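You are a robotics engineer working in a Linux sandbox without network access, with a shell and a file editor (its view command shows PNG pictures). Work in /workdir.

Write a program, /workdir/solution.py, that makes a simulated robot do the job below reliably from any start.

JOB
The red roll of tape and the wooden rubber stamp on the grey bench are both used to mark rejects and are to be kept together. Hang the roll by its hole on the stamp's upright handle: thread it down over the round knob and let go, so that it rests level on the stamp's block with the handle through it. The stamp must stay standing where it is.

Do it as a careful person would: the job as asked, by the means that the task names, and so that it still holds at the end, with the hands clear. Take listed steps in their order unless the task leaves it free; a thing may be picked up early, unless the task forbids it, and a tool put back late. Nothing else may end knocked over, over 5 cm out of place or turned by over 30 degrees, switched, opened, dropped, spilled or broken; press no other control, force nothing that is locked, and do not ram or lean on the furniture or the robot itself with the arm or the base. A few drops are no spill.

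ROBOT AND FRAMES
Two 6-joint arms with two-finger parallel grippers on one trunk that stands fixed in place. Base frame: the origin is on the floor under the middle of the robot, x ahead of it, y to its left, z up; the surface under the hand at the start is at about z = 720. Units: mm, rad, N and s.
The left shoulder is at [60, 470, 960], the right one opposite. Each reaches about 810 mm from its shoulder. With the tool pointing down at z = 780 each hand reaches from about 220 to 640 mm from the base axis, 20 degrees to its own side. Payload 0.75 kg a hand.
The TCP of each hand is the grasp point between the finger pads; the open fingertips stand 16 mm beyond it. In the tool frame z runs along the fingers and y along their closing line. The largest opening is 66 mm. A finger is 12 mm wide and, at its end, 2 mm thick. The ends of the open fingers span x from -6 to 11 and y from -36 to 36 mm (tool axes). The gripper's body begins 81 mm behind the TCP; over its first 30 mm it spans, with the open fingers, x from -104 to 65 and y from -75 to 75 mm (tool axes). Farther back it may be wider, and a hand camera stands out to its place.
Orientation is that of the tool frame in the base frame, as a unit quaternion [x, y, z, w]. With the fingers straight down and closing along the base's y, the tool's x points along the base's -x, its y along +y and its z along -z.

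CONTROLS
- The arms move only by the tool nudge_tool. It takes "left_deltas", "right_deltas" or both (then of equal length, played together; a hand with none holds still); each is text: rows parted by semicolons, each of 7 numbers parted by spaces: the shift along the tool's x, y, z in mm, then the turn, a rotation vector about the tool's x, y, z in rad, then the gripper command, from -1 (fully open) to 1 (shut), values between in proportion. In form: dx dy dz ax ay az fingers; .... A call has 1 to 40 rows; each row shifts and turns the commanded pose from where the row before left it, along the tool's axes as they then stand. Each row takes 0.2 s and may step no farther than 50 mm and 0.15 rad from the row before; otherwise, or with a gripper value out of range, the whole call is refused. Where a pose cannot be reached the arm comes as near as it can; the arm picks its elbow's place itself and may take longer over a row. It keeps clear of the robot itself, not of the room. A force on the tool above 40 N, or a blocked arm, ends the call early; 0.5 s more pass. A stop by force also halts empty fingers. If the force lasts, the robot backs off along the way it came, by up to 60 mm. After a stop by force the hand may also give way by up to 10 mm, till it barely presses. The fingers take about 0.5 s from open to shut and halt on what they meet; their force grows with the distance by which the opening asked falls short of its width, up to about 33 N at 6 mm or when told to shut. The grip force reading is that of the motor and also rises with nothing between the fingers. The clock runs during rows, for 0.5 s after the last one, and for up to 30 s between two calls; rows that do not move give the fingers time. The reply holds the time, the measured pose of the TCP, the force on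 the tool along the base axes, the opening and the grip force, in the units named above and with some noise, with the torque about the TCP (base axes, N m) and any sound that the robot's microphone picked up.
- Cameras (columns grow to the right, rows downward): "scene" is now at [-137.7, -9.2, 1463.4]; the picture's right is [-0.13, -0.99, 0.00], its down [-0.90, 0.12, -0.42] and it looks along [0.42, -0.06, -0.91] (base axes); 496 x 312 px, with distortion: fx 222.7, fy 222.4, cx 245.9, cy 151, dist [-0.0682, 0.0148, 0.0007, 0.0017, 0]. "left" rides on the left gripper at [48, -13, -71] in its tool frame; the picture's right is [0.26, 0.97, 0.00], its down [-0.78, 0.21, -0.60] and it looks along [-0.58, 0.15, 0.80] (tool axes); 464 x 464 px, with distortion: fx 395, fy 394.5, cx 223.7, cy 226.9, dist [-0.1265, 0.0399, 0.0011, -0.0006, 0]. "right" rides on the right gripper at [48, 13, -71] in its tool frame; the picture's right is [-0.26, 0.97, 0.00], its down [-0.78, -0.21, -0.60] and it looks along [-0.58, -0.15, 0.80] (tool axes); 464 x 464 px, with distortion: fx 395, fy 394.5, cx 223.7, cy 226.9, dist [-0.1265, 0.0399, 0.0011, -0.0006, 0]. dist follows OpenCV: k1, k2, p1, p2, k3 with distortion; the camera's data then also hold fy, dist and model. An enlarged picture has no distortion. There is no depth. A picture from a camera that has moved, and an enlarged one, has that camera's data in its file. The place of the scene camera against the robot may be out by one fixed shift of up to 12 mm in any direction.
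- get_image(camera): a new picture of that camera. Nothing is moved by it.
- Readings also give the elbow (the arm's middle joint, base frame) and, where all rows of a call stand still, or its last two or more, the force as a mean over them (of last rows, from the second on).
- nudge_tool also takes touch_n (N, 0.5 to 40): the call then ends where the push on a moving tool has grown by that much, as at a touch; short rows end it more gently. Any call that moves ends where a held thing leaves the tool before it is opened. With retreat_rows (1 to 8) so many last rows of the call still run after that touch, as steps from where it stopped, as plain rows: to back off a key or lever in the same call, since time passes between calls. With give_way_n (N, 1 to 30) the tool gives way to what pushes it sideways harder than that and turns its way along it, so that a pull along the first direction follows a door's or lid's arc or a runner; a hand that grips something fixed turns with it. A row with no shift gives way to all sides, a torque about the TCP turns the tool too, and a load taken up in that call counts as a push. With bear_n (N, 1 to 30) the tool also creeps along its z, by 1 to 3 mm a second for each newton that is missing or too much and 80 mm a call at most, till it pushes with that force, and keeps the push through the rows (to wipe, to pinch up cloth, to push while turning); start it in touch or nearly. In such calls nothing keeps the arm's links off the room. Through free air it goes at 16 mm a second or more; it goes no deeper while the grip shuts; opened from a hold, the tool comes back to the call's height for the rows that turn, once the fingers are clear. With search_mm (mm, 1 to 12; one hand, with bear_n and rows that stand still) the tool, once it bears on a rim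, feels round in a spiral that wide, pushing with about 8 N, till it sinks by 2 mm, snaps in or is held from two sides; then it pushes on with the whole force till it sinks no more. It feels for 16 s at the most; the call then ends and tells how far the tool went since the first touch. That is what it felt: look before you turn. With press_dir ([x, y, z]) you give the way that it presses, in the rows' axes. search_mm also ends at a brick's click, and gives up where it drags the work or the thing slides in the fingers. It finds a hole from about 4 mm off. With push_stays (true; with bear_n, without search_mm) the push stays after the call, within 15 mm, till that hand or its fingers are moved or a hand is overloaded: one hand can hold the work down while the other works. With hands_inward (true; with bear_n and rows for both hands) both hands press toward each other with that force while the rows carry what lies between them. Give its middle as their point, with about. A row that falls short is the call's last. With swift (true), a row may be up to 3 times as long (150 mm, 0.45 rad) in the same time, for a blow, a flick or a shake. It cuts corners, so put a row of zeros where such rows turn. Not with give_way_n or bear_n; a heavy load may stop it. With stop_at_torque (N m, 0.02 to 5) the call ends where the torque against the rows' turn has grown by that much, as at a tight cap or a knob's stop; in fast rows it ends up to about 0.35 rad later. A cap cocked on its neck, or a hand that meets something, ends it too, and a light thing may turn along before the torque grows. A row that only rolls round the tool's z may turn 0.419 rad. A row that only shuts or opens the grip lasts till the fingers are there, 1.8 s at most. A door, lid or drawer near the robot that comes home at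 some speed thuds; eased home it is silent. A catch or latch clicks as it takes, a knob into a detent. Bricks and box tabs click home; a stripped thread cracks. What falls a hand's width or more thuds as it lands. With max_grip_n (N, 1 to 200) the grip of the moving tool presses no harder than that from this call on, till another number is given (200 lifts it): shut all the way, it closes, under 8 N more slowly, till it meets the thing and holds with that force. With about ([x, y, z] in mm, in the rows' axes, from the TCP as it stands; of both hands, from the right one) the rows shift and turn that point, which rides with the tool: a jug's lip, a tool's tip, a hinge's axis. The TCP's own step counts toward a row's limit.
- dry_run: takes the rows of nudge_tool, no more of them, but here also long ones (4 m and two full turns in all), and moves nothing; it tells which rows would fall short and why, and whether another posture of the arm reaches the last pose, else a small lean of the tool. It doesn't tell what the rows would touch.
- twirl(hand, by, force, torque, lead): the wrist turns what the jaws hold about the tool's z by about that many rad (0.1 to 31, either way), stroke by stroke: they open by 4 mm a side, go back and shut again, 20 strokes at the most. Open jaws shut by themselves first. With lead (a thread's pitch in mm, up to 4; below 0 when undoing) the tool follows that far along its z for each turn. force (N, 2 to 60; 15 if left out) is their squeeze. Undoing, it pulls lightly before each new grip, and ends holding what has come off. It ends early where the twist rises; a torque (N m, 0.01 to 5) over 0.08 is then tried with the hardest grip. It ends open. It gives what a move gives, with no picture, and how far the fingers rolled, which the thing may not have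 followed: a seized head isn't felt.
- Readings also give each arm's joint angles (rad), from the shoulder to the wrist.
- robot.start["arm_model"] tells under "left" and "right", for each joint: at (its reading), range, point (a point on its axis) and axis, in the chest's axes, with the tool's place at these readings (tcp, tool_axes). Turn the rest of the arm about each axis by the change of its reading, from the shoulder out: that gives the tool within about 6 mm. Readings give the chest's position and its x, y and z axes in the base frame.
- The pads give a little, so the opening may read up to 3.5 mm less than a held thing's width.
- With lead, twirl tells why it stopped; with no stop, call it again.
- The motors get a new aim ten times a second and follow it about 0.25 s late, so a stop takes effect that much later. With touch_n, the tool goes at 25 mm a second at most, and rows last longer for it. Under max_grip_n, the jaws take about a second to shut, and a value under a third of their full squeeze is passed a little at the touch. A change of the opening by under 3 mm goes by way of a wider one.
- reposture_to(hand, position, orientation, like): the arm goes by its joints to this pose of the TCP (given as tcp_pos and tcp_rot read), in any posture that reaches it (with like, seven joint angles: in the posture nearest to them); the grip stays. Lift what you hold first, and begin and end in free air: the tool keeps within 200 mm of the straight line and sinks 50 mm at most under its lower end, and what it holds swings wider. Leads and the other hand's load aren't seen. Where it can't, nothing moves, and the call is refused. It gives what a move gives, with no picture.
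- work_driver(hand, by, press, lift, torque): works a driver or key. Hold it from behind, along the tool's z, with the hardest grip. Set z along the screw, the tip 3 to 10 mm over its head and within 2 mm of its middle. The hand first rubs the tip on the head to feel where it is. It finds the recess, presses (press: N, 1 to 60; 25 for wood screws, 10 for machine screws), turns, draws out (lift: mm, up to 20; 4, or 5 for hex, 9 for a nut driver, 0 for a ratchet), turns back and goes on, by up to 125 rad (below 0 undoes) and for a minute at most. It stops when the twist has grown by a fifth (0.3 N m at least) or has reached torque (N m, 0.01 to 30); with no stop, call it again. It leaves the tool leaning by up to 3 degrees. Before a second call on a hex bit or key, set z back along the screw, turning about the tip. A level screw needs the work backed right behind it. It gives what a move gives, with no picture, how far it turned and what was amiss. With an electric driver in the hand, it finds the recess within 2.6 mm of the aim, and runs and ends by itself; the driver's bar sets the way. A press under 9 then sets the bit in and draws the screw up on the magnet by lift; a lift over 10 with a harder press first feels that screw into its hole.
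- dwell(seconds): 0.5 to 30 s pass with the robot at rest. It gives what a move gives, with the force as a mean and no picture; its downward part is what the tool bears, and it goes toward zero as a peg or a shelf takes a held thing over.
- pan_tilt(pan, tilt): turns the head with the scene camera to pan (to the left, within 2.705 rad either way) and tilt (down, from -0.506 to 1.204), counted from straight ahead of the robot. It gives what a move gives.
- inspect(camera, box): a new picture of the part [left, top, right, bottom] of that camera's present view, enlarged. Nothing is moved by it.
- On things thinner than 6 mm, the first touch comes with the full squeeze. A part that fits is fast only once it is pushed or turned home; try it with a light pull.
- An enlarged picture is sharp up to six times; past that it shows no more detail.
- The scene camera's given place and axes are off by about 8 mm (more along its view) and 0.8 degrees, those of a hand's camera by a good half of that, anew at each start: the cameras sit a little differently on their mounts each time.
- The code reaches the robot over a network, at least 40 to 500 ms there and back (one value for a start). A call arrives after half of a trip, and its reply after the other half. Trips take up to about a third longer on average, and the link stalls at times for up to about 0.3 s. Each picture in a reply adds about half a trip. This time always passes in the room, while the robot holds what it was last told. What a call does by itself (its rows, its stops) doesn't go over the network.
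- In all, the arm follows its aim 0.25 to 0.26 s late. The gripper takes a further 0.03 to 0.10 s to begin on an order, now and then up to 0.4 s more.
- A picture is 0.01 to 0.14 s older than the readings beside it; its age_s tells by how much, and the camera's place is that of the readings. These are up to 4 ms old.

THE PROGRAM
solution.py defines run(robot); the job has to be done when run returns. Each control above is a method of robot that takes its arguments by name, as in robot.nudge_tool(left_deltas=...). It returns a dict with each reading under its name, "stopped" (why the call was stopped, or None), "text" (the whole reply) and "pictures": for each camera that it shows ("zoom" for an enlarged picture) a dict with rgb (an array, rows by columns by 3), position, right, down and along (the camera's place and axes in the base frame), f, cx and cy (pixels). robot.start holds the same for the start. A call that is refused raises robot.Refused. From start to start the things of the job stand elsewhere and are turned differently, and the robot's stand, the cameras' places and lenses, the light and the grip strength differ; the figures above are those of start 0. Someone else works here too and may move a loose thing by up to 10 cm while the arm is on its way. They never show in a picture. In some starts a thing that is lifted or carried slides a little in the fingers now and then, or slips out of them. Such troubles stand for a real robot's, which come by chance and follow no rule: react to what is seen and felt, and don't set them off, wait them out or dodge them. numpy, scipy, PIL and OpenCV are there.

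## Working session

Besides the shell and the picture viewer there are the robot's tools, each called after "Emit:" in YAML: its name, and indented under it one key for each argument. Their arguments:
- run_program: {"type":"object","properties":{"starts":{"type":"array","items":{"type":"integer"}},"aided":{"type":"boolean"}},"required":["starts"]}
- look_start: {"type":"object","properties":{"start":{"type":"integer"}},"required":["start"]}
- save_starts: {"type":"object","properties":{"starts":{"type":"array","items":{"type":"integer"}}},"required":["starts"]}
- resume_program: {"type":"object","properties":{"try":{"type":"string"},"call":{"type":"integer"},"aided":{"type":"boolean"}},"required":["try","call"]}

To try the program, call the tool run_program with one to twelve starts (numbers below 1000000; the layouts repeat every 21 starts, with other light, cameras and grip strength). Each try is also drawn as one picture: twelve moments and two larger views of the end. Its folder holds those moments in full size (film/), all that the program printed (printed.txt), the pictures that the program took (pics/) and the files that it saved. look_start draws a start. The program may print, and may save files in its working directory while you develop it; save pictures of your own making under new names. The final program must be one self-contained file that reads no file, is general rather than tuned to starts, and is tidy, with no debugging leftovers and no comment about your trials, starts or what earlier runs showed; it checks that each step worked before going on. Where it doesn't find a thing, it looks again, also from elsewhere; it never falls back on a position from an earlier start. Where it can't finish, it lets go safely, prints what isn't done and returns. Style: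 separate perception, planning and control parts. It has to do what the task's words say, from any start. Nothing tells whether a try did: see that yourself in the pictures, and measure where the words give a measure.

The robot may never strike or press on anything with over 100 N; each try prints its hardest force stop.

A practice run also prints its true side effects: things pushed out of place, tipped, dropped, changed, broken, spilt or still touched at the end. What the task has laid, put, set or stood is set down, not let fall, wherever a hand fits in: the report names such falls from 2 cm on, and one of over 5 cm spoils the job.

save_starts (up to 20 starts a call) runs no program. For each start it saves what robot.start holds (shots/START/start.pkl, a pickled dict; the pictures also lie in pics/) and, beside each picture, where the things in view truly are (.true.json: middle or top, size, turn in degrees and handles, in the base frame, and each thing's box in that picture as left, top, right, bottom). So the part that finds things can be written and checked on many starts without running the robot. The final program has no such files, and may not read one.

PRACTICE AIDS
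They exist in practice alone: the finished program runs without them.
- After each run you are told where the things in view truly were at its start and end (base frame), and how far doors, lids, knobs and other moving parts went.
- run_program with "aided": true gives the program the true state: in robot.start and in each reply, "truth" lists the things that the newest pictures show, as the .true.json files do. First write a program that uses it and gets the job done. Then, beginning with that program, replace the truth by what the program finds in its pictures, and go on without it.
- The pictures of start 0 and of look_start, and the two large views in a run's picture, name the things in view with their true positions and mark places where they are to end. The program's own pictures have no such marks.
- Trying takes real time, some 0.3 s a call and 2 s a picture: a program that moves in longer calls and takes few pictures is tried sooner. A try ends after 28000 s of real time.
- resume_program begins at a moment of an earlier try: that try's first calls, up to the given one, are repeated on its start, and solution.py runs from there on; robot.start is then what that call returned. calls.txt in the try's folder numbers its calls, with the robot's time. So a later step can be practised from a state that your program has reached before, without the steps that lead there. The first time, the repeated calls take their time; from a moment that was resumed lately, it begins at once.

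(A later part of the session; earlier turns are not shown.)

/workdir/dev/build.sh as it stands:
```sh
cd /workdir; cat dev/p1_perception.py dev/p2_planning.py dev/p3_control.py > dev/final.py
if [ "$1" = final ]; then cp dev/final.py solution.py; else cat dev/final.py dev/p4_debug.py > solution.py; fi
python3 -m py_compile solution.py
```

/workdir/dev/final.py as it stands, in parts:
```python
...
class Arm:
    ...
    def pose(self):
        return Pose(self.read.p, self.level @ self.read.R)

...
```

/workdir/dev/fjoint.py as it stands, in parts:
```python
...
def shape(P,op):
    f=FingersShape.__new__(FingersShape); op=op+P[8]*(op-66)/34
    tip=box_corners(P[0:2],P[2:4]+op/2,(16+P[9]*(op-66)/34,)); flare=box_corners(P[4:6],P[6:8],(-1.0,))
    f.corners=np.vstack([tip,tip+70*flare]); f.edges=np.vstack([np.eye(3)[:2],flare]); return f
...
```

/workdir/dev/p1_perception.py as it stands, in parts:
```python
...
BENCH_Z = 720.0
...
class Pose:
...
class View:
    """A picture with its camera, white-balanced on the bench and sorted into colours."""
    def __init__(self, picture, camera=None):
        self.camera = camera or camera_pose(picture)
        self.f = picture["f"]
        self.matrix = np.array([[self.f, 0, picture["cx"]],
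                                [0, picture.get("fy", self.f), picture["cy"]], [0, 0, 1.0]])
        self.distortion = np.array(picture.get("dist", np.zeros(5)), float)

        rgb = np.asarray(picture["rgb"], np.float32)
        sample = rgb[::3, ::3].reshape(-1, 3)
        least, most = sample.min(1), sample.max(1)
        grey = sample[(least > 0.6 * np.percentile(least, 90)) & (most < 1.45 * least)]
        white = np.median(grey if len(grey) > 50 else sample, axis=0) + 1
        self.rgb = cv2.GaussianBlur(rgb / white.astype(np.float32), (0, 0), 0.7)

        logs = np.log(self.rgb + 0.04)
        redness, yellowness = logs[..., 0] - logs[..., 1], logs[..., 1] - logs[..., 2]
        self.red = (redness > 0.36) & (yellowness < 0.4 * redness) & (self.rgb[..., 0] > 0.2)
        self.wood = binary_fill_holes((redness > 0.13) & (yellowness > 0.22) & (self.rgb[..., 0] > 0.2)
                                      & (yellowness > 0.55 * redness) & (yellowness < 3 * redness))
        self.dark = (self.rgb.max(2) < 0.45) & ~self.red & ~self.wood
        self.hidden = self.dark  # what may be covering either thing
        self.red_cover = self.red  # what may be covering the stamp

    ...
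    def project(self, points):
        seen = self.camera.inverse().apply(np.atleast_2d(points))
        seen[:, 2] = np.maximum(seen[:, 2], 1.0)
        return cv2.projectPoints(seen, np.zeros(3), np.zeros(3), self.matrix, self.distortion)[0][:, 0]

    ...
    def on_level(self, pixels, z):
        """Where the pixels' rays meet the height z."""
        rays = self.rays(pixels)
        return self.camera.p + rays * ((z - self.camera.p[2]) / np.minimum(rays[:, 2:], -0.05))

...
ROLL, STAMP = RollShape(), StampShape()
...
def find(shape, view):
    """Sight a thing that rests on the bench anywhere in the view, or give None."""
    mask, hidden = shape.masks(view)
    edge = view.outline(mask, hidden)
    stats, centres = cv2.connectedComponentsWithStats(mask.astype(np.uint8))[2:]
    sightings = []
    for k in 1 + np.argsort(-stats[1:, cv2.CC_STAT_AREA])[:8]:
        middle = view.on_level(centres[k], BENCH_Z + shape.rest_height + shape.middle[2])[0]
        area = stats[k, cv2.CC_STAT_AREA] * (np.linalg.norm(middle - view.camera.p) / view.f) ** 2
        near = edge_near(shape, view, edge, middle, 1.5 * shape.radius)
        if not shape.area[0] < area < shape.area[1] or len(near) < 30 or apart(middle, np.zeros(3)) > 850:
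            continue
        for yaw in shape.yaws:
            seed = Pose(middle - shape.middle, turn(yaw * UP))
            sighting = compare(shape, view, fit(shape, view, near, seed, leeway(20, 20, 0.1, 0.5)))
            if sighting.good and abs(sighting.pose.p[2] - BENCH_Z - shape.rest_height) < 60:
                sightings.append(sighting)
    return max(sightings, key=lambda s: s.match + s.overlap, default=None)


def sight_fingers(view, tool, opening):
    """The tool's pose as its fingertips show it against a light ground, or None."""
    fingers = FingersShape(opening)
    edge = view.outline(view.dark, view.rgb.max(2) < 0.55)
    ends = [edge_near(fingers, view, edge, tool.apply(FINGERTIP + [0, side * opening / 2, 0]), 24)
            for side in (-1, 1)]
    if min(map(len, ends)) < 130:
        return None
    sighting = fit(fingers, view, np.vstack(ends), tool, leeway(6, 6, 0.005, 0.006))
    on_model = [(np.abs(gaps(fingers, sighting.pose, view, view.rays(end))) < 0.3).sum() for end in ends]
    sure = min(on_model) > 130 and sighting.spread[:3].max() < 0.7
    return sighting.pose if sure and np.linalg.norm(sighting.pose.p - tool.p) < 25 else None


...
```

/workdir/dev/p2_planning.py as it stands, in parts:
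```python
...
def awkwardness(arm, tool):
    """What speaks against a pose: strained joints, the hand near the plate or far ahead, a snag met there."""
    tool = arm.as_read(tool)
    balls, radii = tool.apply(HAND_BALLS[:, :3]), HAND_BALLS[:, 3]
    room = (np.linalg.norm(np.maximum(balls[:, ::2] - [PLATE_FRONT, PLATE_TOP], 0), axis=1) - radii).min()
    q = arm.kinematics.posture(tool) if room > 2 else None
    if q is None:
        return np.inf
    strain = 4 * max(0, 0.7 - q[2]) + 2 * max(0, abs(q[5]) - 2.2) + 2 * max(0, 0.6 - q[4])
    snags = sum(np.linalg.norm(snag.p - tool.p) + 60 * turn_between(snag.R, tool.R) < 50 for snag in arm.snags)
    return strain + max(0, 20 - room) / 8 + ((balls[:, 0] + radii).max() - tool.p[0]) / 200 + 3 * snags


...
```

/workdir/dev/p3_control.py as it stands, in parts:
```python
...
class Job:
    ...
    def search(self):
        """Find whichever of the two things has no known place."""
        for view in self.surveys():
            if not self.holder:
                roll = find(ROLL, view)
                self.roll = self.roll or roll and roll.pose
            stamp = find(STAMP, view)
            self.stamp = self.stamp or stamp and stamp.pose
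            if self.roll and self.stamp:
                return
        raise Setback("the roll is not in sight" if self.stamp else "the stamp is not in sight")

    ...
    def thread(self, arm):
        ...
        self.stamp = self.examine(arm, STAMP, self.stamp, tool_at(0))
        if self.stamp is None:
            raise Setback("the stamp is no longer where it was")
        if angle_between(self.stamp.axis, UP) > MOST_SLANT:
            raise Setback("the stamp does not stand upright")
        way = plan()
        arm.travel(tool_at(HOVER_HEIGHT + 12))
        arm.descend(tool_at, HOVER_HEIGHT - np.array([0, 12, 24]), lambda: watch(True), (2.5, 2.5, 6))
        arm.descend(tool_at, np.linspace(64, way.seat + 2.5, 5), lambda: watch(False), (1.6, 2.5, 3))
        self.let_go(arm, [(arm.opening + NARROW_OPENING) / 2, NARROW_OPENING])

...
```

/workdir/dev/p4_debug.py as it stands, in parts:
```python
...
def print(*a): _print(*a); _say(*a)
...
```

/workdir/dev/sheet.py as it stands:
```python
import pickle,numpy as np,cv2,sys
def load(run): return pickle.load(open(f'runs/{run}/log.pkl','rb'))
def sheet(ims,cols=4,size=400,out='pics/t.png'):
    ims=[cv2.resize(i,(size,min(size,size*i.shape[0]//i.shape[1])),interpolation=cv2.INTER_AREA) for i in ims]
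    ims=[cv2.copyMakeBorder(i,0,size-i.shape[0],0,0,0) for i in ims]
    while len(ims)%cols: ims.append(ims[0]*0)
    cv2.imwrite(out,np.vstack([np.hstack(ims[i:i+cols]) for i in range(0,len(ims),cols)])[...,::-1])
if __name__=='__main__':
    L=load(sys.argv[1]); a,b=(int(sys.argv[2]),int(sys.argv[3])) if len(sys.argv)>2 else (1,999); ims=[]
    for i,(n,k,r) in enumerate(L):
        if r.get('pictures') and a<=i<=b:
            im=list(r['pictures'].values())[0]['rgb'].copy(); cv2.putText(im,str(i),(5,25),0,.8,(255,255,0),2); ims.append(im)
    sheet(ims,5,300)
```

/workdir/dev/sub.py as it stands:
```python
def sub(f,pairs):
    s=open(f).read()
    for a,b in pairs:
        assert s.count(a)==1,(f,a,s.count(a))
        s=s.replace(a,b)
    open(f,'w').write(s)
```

View /workdir/pics/t.png

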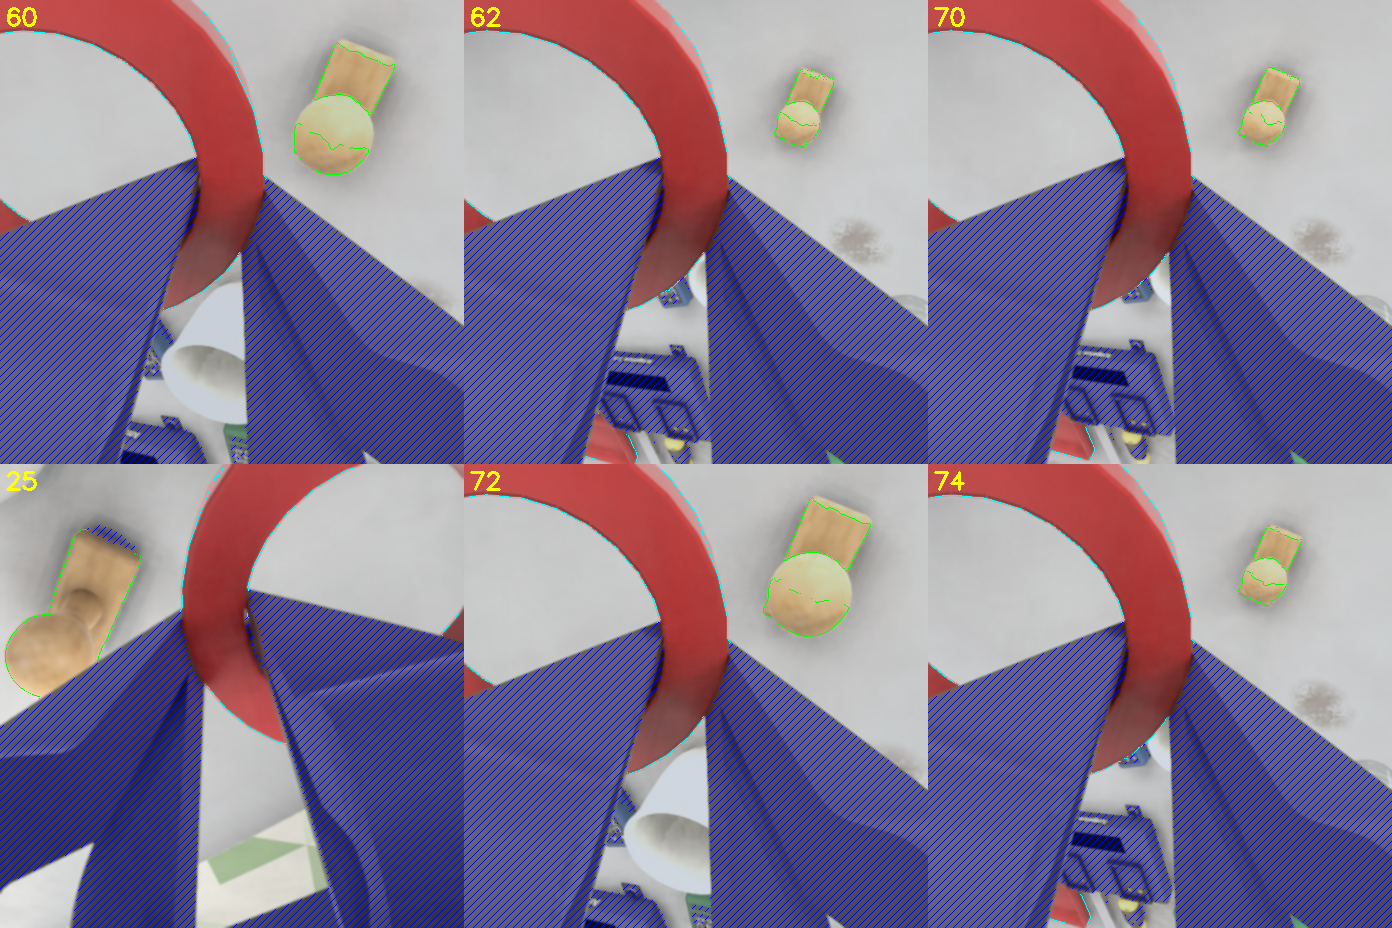

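```bash
cd /workdir; python3 - <<'EOF'
import sys,glob,os,re; sys.path.insert(0,'dev')
from sheet import *; from final import *
np.set_printoptions(precision=2,suppress=True,linewidth=200)
L=load('021_start46'); p=L[72][2]['pictures']['left']; v=View(p); lg=np.log(v.rgb+.04)
for x,y in [(345,92),(345,100),(345,115),(345,130),(345,150),(345,165),(385,42),(375,65),(420,120)]:
    print((x,y),p['rgb'][y,x],v.rgb[y,x],(lg[y,x,0]-lg[y,x,1]).round(2),(lg[y,x,1]-lg[y,x,2]).round(2))
rows=[]
for d in sorted(glob.glob('runs/0[12][0189]_*')):
    if d[5:8]<'018': continue
    run=os.path.basename(d); T=open(d+'/dbg.txt').read().splitlines(); rel=[l for l in T if 'REL' in l]
    if not rel: continue
    L=load(run); i=int(re.match(r'\[(\d+)',rel[-1]).group(1)); side=L[i][1]['camera']; r=L[i-1][2]
    err=np.array(re.search(r'err \[(.*?)\]',rel[-1]).group(1).split(),float)
    F=max(np.linalg.norm(r[s+'_contact_force']) for n,k,r in L for s in ('left','right') if s+'_contact_force' in r)
    qm=min(r[s+'_joint angles'][3] for n,k,r in L for s in ('left','right') if s+'_joint angles' in r)
    rows.append((r[side+'_joint angles'][3],run[4:],side[0],err,round(F),qm))
for r in sorted(rows,key=lambda r:r[0]): print(*r,end=' | ')
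EOF
```

```text
(345, 92) [255 254 185] [1.06 1.11 0.85] -0.04 0.25
(345, 100) [255 240 165] [1.06 1.05 0.76] 0.01 0.3
(345, 115) [255 232 156] [1.06 1.01 0.72] 0.04 0.33
(345, 130) [255 211 132] [1.06 0.92 0.61] 0.13 0.39
(345, 150) [235 175 109] [0.97 0.76 0.5 ] 0.23 0.39
(345, 165) [190 139  87] [0.79 0.61 0.4 ] 0.25 0.38
(385, 42) [170 158 145] [0.72 0.7  0.68] 0.02 0.04
(375, 65) [246 180 106] [1.02 0.78 0.49] 0.25 0.44
(420, 120) [225 214 199] [0.94 0.94 0.92] 0.0 0.01
0.656 start25 l [-0.1 -0.4  0.4] 35 0.508 | 0.908 start22 r [-0.8 -1.8 -2.3] 27 0.822 | 0.927 start41 r [1.2 1.9 4.9] 34 0.597 | 0.984 start35 r [ 0.1 -0.5  0.7] 30 0.911 | 1.044 start40 r [-1.5  1.3  1.6] 26 1.021 | 1.103 start26 l [-0.3  0.1  1.1] 32 0.747 | 1.11 start43 r [0.1 1.9 0.9] 28 0.66 | 1.114 start36 l [ 0.4  0.2 -0.4] 36 0.654 | 1.155 start46 l [0.4 0.7 0.4] 33 0.613 | 1.171 start29 l [-0.1 -0.1  0. ] 31 0.768 | 1.211 start39 l [-1.2  1.7  2.2] 33 0.6 | 1.426 start28 r [-0.1  0.7  1.4] 25 1.002 | 1.429 start38 l [ 0.5 -0.  -0.2] 29 0.799 | 1.52 start42 r [-0.1  0.5  1.5] 20 1.045 | 1.529 start21 r [ 0.1  0.3 -0.4] 24 0.581 | 1.625 start44 l [-0.4 -0.1  1.1] 26 0.897 | 1.669 start32 l [-1.   0.4  1. ] 32 0.757 | 1.669 start33 r [1.8 0.1 1.7] 21 0.812 | 1.682 start12 r [ 1.9 -0.7 -1.7] 20 0.564 | 1.682 start24 l [ 0.6  0.3 -0.2] 26 0.888 | 1.693 start27 l [0.1 1.5 0.5] 37 0.661 | 1.7 start37 l [-0.7  1.7  1.8] 36 0.735 | 1.714 start45 l [-0.2  1.1  1.5] 26 0.874 | 1.791 start34 l [-0.9 -0.5  2. ] 34 0.702 | 1.805 start23 l [ 1.3 -0.2  0.1] 32 0.637 | 1.881 start30 l [-2.2 -2.1  3.7] 33 0.775 | 
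```

```bash
cd /workdir; cp dev/final.py /tmp/final_old.py; PYTHONPATH=dev python3 - <<'EOF'
from sub import sub
sub('dev/p1_perception.py',[
("""        self.wood = binary_fill_holes((redness > 0.13) & (yellowness > 0.22) & (self.rgb[..., 0] > 0.2)
                                      & (yellowness > 0.55 * redness) & (yellowness < 3 * redness))
""","""        tan = (redness > 0.13) & (yellowness > 0.22) & (yellowness < 3 * redness) & (self.rgb[..., 0] > 0.2)
        overexposed_tan = (rgb[..., 0] > 240) & (rgb[..., 2] < 225) & (yellowness > 0.17)
        self.wood = binary_fill_holes((tan | overexposed_tan) & (yellowness > 0.55 * redness))
"""),
])
sub('dev/p2_planning.py',[("4 * max(0, 0.7 - q[2])","5 * max(0, 0.8 - q[2])")])
EOF
sh dev/build.sh; cat > dev/refind.py <<'EOF'
import sys,glob,os,re; sys.path.insert(0,'dev'); sys.path.insert(0,'/tmp')
from sheet import load; import final, final_old, numpy as np
np.set_printoptions(precision=1,suppress=True,linewidth=200)
n=0
for d in sorted(glob.glob('runs/0[12]*')):
    if d[5:8]<'016': continue
    run=os.path.basename(d); L=load(run)
    for l in open(d+'/dbg.txt'):
        if 'find stamp' not in l: continue
        i=int(re.match(r'\[(\d+)',l).group(1)); p=list(L[i][2]['pictures'].values())[0]
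        va,vb=final_old.View(p),final.View(p); n+=1
        if (va.wood!=vb.wood).sum()<0.01*va.wood.sum(): continue
        a,b=final_old.find(final_old.STAMP,va),final.find(final.STAMP,vb)
        f=lambda s: 'None' if s is None else f'{s.pose.p} m{s.match:.2f} o{s.overlap:.2f}'
        print(run[4:],i,L[i][0][:3],f(a),'->',f(b))
print(n)
EOF
python3 dev/refind.py
```

```text
start10 5 ins [294.2  75.6 718.7] m0.97 o0.91 -> [294.2  75.6 718.7] m0.97 o0.91
start12 5 ins [351.3  -1.2 713.2] m1.00 o0.92 -> [351.3  -1.2 713.2] m1.00 o0.92
start12 21 ins [352.7  -1.3 710.9] m1.00 o0.92 -> [352.7  -1.3 710.9] m1.00 o0.92
start12 183 ins [351.1  -1.3 713.5] m1.00 o0.92 -> [351.1  -1.3 713.5] m1.00 o0.92
start12 234 ins [352.   -1.3 711.9] m1.00 o0.92 -> [352.   -1.3 711.9] m1.00 o0.92
start12 285 ins [350.8  -1.3 713.9] m1.00 o0.92 -> [350.8  -1.3 713.9] m1.00 o0.92
start14 5 ins [402.5 -18.3 707.1] m1.00 o0.91 -> [402.5 -18.3 707.1] m1.00 o0.91
start14 19 ins [402.  -18.3 707.8] m1.00 o0.92 -> [402.  -18.3 707.8] m1.00 o0.92
start16 5 ins [346.8 134.4 735.5] m0.96 o0.91 -> [346.8 134.4 735.5] m0.96 o0.91
start20 5 ins [427.2  97.2 737.3] m1.00 o0.92 -> [427.2  97.2 737.3] m1.00 o0.92
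start10 5 ins [288.4  74.5 728.7] m0.98 o0.91 -> [288.4  74.5 728.7] m0.98 o0.91
start12 5 ins [341.5  -2.2 726.8] m0.99 o0.92 -> [341.5  -2.2 726.8] m0.99 o0.92
start8 5 ins [353.3 125.8 713.7] m0.95 o0.88 -> [353.3 125.8 713.7] m0.95 o0.88
start12 5 ins [350.6  -1.1 714.4] m0.99 o0.93 -> [350.6  -1.1 714.4] m0.99 o0.92
start12 19 ins [349.3  -1.2 716.3] m0.99 o0.93 -> [349.3  -1.2 716.3] m0.99 o0.93
start21 5 ins [388.4  29.9 712.1] m0.97 o0.90 -> [388.4  29.9 712.1] m0.97 o0.90
start21 21 ins [387.6  29.9 713.6] m0.97 o0.91 -> [387.6  29.9 713.6] m0.97 o0.91
start22 23 get [314.1 -17.6 730.7] m1.00 o0.97 -> [314.1 -17.6 730.7] m1.00 o0.97
start22 26 get [304.7  -2.1 734.8] m0.99 o0.95 -> [304.7  -2.1 734.8] m0.99 o0.95
start23 5 ins [402.6 144.7 743.9] m0.99 o0.91 -> [402.6 144.7 743.9] m0.99 o0.91
start24 5 ins [367.2 209.1 740.3] m0.99 o0.90 -> [367.2 209.1 740.3] m0.99 o0.90
start24 24 ins [367.8 209.3 739.5] m1.00 o0.89 -> [367.8 209.3 739.5] m1.00 o0.89
start26 10 get [309.3  86.  721. ] m1.00 o0.97 -> [309.3  86.  721. ] m1.00 o0.97
start27 5 ins [299.7 145.3 718. ] m0.99 o0.91 -> [299.7 145.3 718. ] m0.99 o0.91
start28 5 ins [273.5  77.  712.9] m0.99 o0.90 -> [273.5  77.  712.9] m0.99 o0.90
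start29 5 ins [344.2 125.1 691.1] m0.94 o0.85 -> [343.9 124.9 691.5] m1.00 o0.90
start29 22 ins [344.8 125.3 690.2] m1.00 o0.88 -> [345.1 125.3 689.7] m1.00 o0.89
start29 39 ins [345.  125.2 689.8] m0.92 o0.85 -> [344.7 125.2 690.2] m1.00 o0.89
start29 56 ins [344.7 125.2 690.1] m0.93 o0.85 -> [345.2 125.4 689.4] m1.00 o0.89
start29 73 ins [344.9 125.3 689.9] m0.93 o0.85 -> [345.1 125.3 689.6] m1.00 o0.89
start29 90 ins [345.1 125.3 689.6] m0.94 o0.85 -> [345.  125.3 689.8] m1.00 o0.89
start29 107 ins [343.2 124.8 692.5] m0.93 o0.85 -> [344.6 125.2 690.3] m1.00 o0.90
start29 124 ins [344.8 125.2 690. ] m0.91 o0.86 -> [344.7 125.2 690.2] m1.00 o0.89
start29 141 ins [342.5 124.6 694. ] m0.94 o0.86 -> [344.8 125.2 690.1] m1.00 o0.89
start29 158 ins [343.7 124.9 691.8] m0.91 o0.85 -> [345.5 125.5 688.9] m1.00 o0.89
start29 175 ins [343.6 124.8 692. ] m0.98 o0.87 -> [344.8 125.2 690.1] m1.00 o0.89
start29 192 ins [344.8 125.2 690. ] m0.96 o0.87 -> [345.2 125.4 689.4] m1.00 o0.90
start31 5 ins [278.6  83.1 714.2] m0.99 o0.92 -> [278.6  83.1 714.2] m0.99 o0.92
start31 24 ins [277.9  83.1 715.5] m0.98 o0.92 -> [277.9  83.1 715.5] m0.98 o0.92
start32 5 ins [441.3 123.9 730.4] m0.99 o0.92 -> [441.3 123.9 730.4] m0.99 o0.92
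start32 56 ins [448.  125.1 723.4] m0.97 o0.94 -> [448.  125.1 723.4] m0.97 o0.94
start33 5 ins [339.2   4.4 697.4] m0.97 o0.90 -> [339.2   4.4 697.4] m0.97 o0.90
start33 37 ins [339.3   4.4 697.2] m0.97 o0.89 -> [339.3   4.4 697.2] m0.97 o0.89
start29 5 ins [344.6 125.1 691.1] m0.98 o0.89 -> [345.2 125.2 690.2] m0.98 o0.90
start29 71 ins [351.4 127.4 679.5] m0.97 o0.88 -> [352.  127.6 678.4] m0.97 o0.90
start39 5 ins [416.   -4.1 728.5] m0.98 o0.85 -> [416.   -4.1 728.5] m0.98 o0.85
start41 5 ins [416.1  70.  726.7] m0.98 o0.90 -> [416.1  70.  726.7] m0.98 o0.90
start44 5 ins [416.4 120.3 742.6] m1.00 o0.92 -> [416.4 120.3 742.6] m1.00 o0.92
start44 24 ins [419.2 121.6 739.4] m1.00 o0.92 -> [419.2 121.6 739.4] m1.00 o0.92
start45 5 ins [347.3 210.8 735.6] m0.98 o0.89 -> [347.3 210.8 735.6] m0.98 o0.89
start46 5 ins [454.   87.  739.4] m0.82 o0.76 -> [450.6  86.7 743.6] m0.98 o0.92
start46 60 get None -> [457.5  84.  746.2] m1.00 o0.98
start46 62 get None -> [458.3  82.8 743.8] m1.00 o0.96
start46 66 ins [452.6  86.8 741. ] m0.82 o0.75 -> [449.9  86.2 744.2] m1.00 o0.90
start46 68 get None -> [457.5  83.9 745.8] m0.99 o0.98
start46 70 get [458.3  82.9 742.7] m0.74 o0.77 -> [458.1  83.  743.6] m1.00 o0.96
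start46 72 get None -> [457.7  84.1 746.3] m1.00 o0.98
start46 74 get None -> [458.2  83.4 743.4] m1.00 o0.97
start46 78 ins [453.5  87.  739.9] m0.81 o0.76 -> [449.7  86.6 744.8] m0.99 o0.92
start46 80 get [457.8  83.4 745.2] m0.77 o0.79 -> [457.6  83.5 745.8] m1.00 o0.98
130
```

```bash
cd /workdir; PYTHONPATH=dev python3 - <<'EOF'
from sub import sub
sub('dev/p1_perception.py',[
("""        area = stats[k, cv2.CC_STAT_AREA] * (np.linalg.norm(middle - view.camera.p) / view.f) ** 2
""","""        distance = np.linalg.norm(middle - view.camera.p)
        area = stats[k, cv2.CC_STAT_AREA] * (distance / view.f) ** 2
"""),
("""            if sighting.good and abs(sighting.pose.p[2] - BENCH_Z - shape.rest_height) < 60:
""","""            if sighting.good and abs(sighting.pose.p[2] - seed.p[2]) < max(60, 0.12 * distance):
"""),
("""def sight_fingers(view""",'''def locate(shape, view):
    """A thing's rough pose, or None. From afar, the bench's height tells its distance better than its size."""
    seen = find(shape, view)
    return seen and Pose(view.on_level(view.project(seen.pose.p), BENCH_Z + shape.rest_height)[0], seen.pose.R)


def sight_fingers(view'''),
])
sub('dev/p3_control.py',[
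("""            if not self.holder:
                roll = find(ROLL, view)
                self.roll = self.roll or roll and roll.pose
            stamp = find(STAMP, view)
            self.stamp = self.stamp or stamp and stamp.pose
""","""            self.roll = self.roll or locate(ROLL, view)
            self.stamp = self.stamp or locate(STAMP, view)
"""),
])
EOF
sh dev/build.sh; for r in 021_start41 019_start30; do grep "stamp \|REL" runs/$r/dbg.txt | sed 's/ *grip.*Troll//; s/lean.*//' | tail -19 | head -14 | cut -c1-130; echo; done
```

```text
[5 7s] find stamp [416.1  70.  726.7] ax[0.2 0.5] m0.98 o0.90 s0.91 sd5.2/0.7
[25 37s] find stamp [413.5  89.  739.3] ax[ 0.6 -0.6] m0.99 o0.97 s0.93 sd0.7/0.5
[29 47s] find stamp [417.3  82.4 739.6] ax[0.2 1. ] m0.98 o0.98 s0.95 sd0.5/0.4
[32 52s] [416.0, 84.0, 838.0] 19 REL [  0.3   3.6 100.7] err [ 3.7  1.5 -0.3] 
[32 52s] track stamp [416.8  86.7 736.3] ax[-1.  -0.2] m0.96 o0.89 s0.27 sd0.5/0.3 
[34 54s] [416.0, 87.0, 826.0] 20 REL [ 0.3  3.1 92.1] err [1.2 2.5 3.1] 
[34 54s] track stamp [417.4  86.7 735.4] ax[-0.6 -0.5] m0.96 o0.88 s0.36 sd0.5/0.2 
[36 56s] [414.0, 85.0, 812.0] 19 REL [-0.3  5.6 78.6] err [1.3 2.4 3.6] 
[36 56s] track stamp [416.7  86.3 735.1] ax[0.2 0. ] m0.74 o0.92 s0.47 sd0.4/0.3 
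[38 58s] [414.0, 87.0, 797.0] 20 REL [ 1.6  4.2 64.5] err [1.5 2.  4.5] 
[40 59s] [415.0, 87.0, 787.0] 20 REL [ 0.6  2.8 54.2] err [0.9 1.5 4.2] 
[42 61s] [414.0, 86.0, 776.0] 20 REL [ 0.6  4.  43.3] err [1.3 1.3 4.3] 
[44 63s] [414.0, 86.0, 762.0] 20 REL [-0.2  4.  30. ] err [0.5 1.2 5. ] 
[46 64s] [415.0, 87.0, 753.0] 20 REL [ 0.8  3.2 20.9] err [1.2 1.9 4.9] 

[69 98s] find stamp [404.4 102.4 733.5] ax[ 0.7 -0.4] m1.00 o0.97 s0.98 sd0.6/0.3
[78 111s] find stamp [401.2  90.9 734.7] ax[ 0.1 -0. ] m0.97 o0.90 s0.91 sd5.7/0.7
[81 118s] track stamp [407.4 103.1 735.4] ax[-0.5 -0.6] m0.90 o0.92 s0.93 sd0.8/0.5 
[99 142s] find stamp [404.4 102.2 732.6] ax[ 0.8 -0.1] m0.99 o0.98 s0.98 sd0.6/0.2
[102 146s] [404.0, 103.0, 836.0] 20 REL [  1.5   3.3 103.9] err [-2.3 -0.1  4.9] 
[102 146s] track stamp [406.8 100.8 732.9] ax[ 0.2 -0.1] m0.97 o0.97 s0.46 sd0.4/0.2 
[104 148s] [404.0, 102.0, 825.0] 20 REL [ 0.7  3.7 92.4] err [-2.3  1.1  4.4] 
[104 148s] track stamp [406.5 100.8 733.4] ax[ 0.1 -0.2] m0.99 o0.97 s0.48 sd0.4/0.2 
[106 150s] [403.0, 102.0, 814.0] 20 REL [ 0.6  3.7 80.6] err [-1.7  0.3  3.6] 
[106 150s] track stamp [406.6 100.6 733.3] ax[ 0.1 -0.3] m0.99 o0.94 s0.52 sd0.3/0.2 
[108 153s] [403.0, 103.0, 798.0] 19 REL [ 1.   5.1 64.4] err [-2.1  1.   3.4] 
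[110 155s] [403.0, 103.0, 783.0] 19 REL [ 0.9  5.5 49.5] err [-2.2  1.4  3.5] 
[112 157s] [405.0, 100.0, 776.0] 21 REL [ 0.2  1.7 43. ] err [-1.9  1.1  4. ] 
[114 159s] [403.0, 102.0, 760.0] 20 REL [ 0.4  4.8 26.6] err [-2.   1.5  3.6] 
```

```bash
cd /workdir; sed -i 's/way.seat + 2.5, 5)/way.seat + 3, 5)/' dev/p3_control.py; sh dev/build.sh final; awk 'length>112' solution.py; grep -c "" solution.py; grep -n "open(\|truth\|pickle" solution.py
```

```text
1169
```

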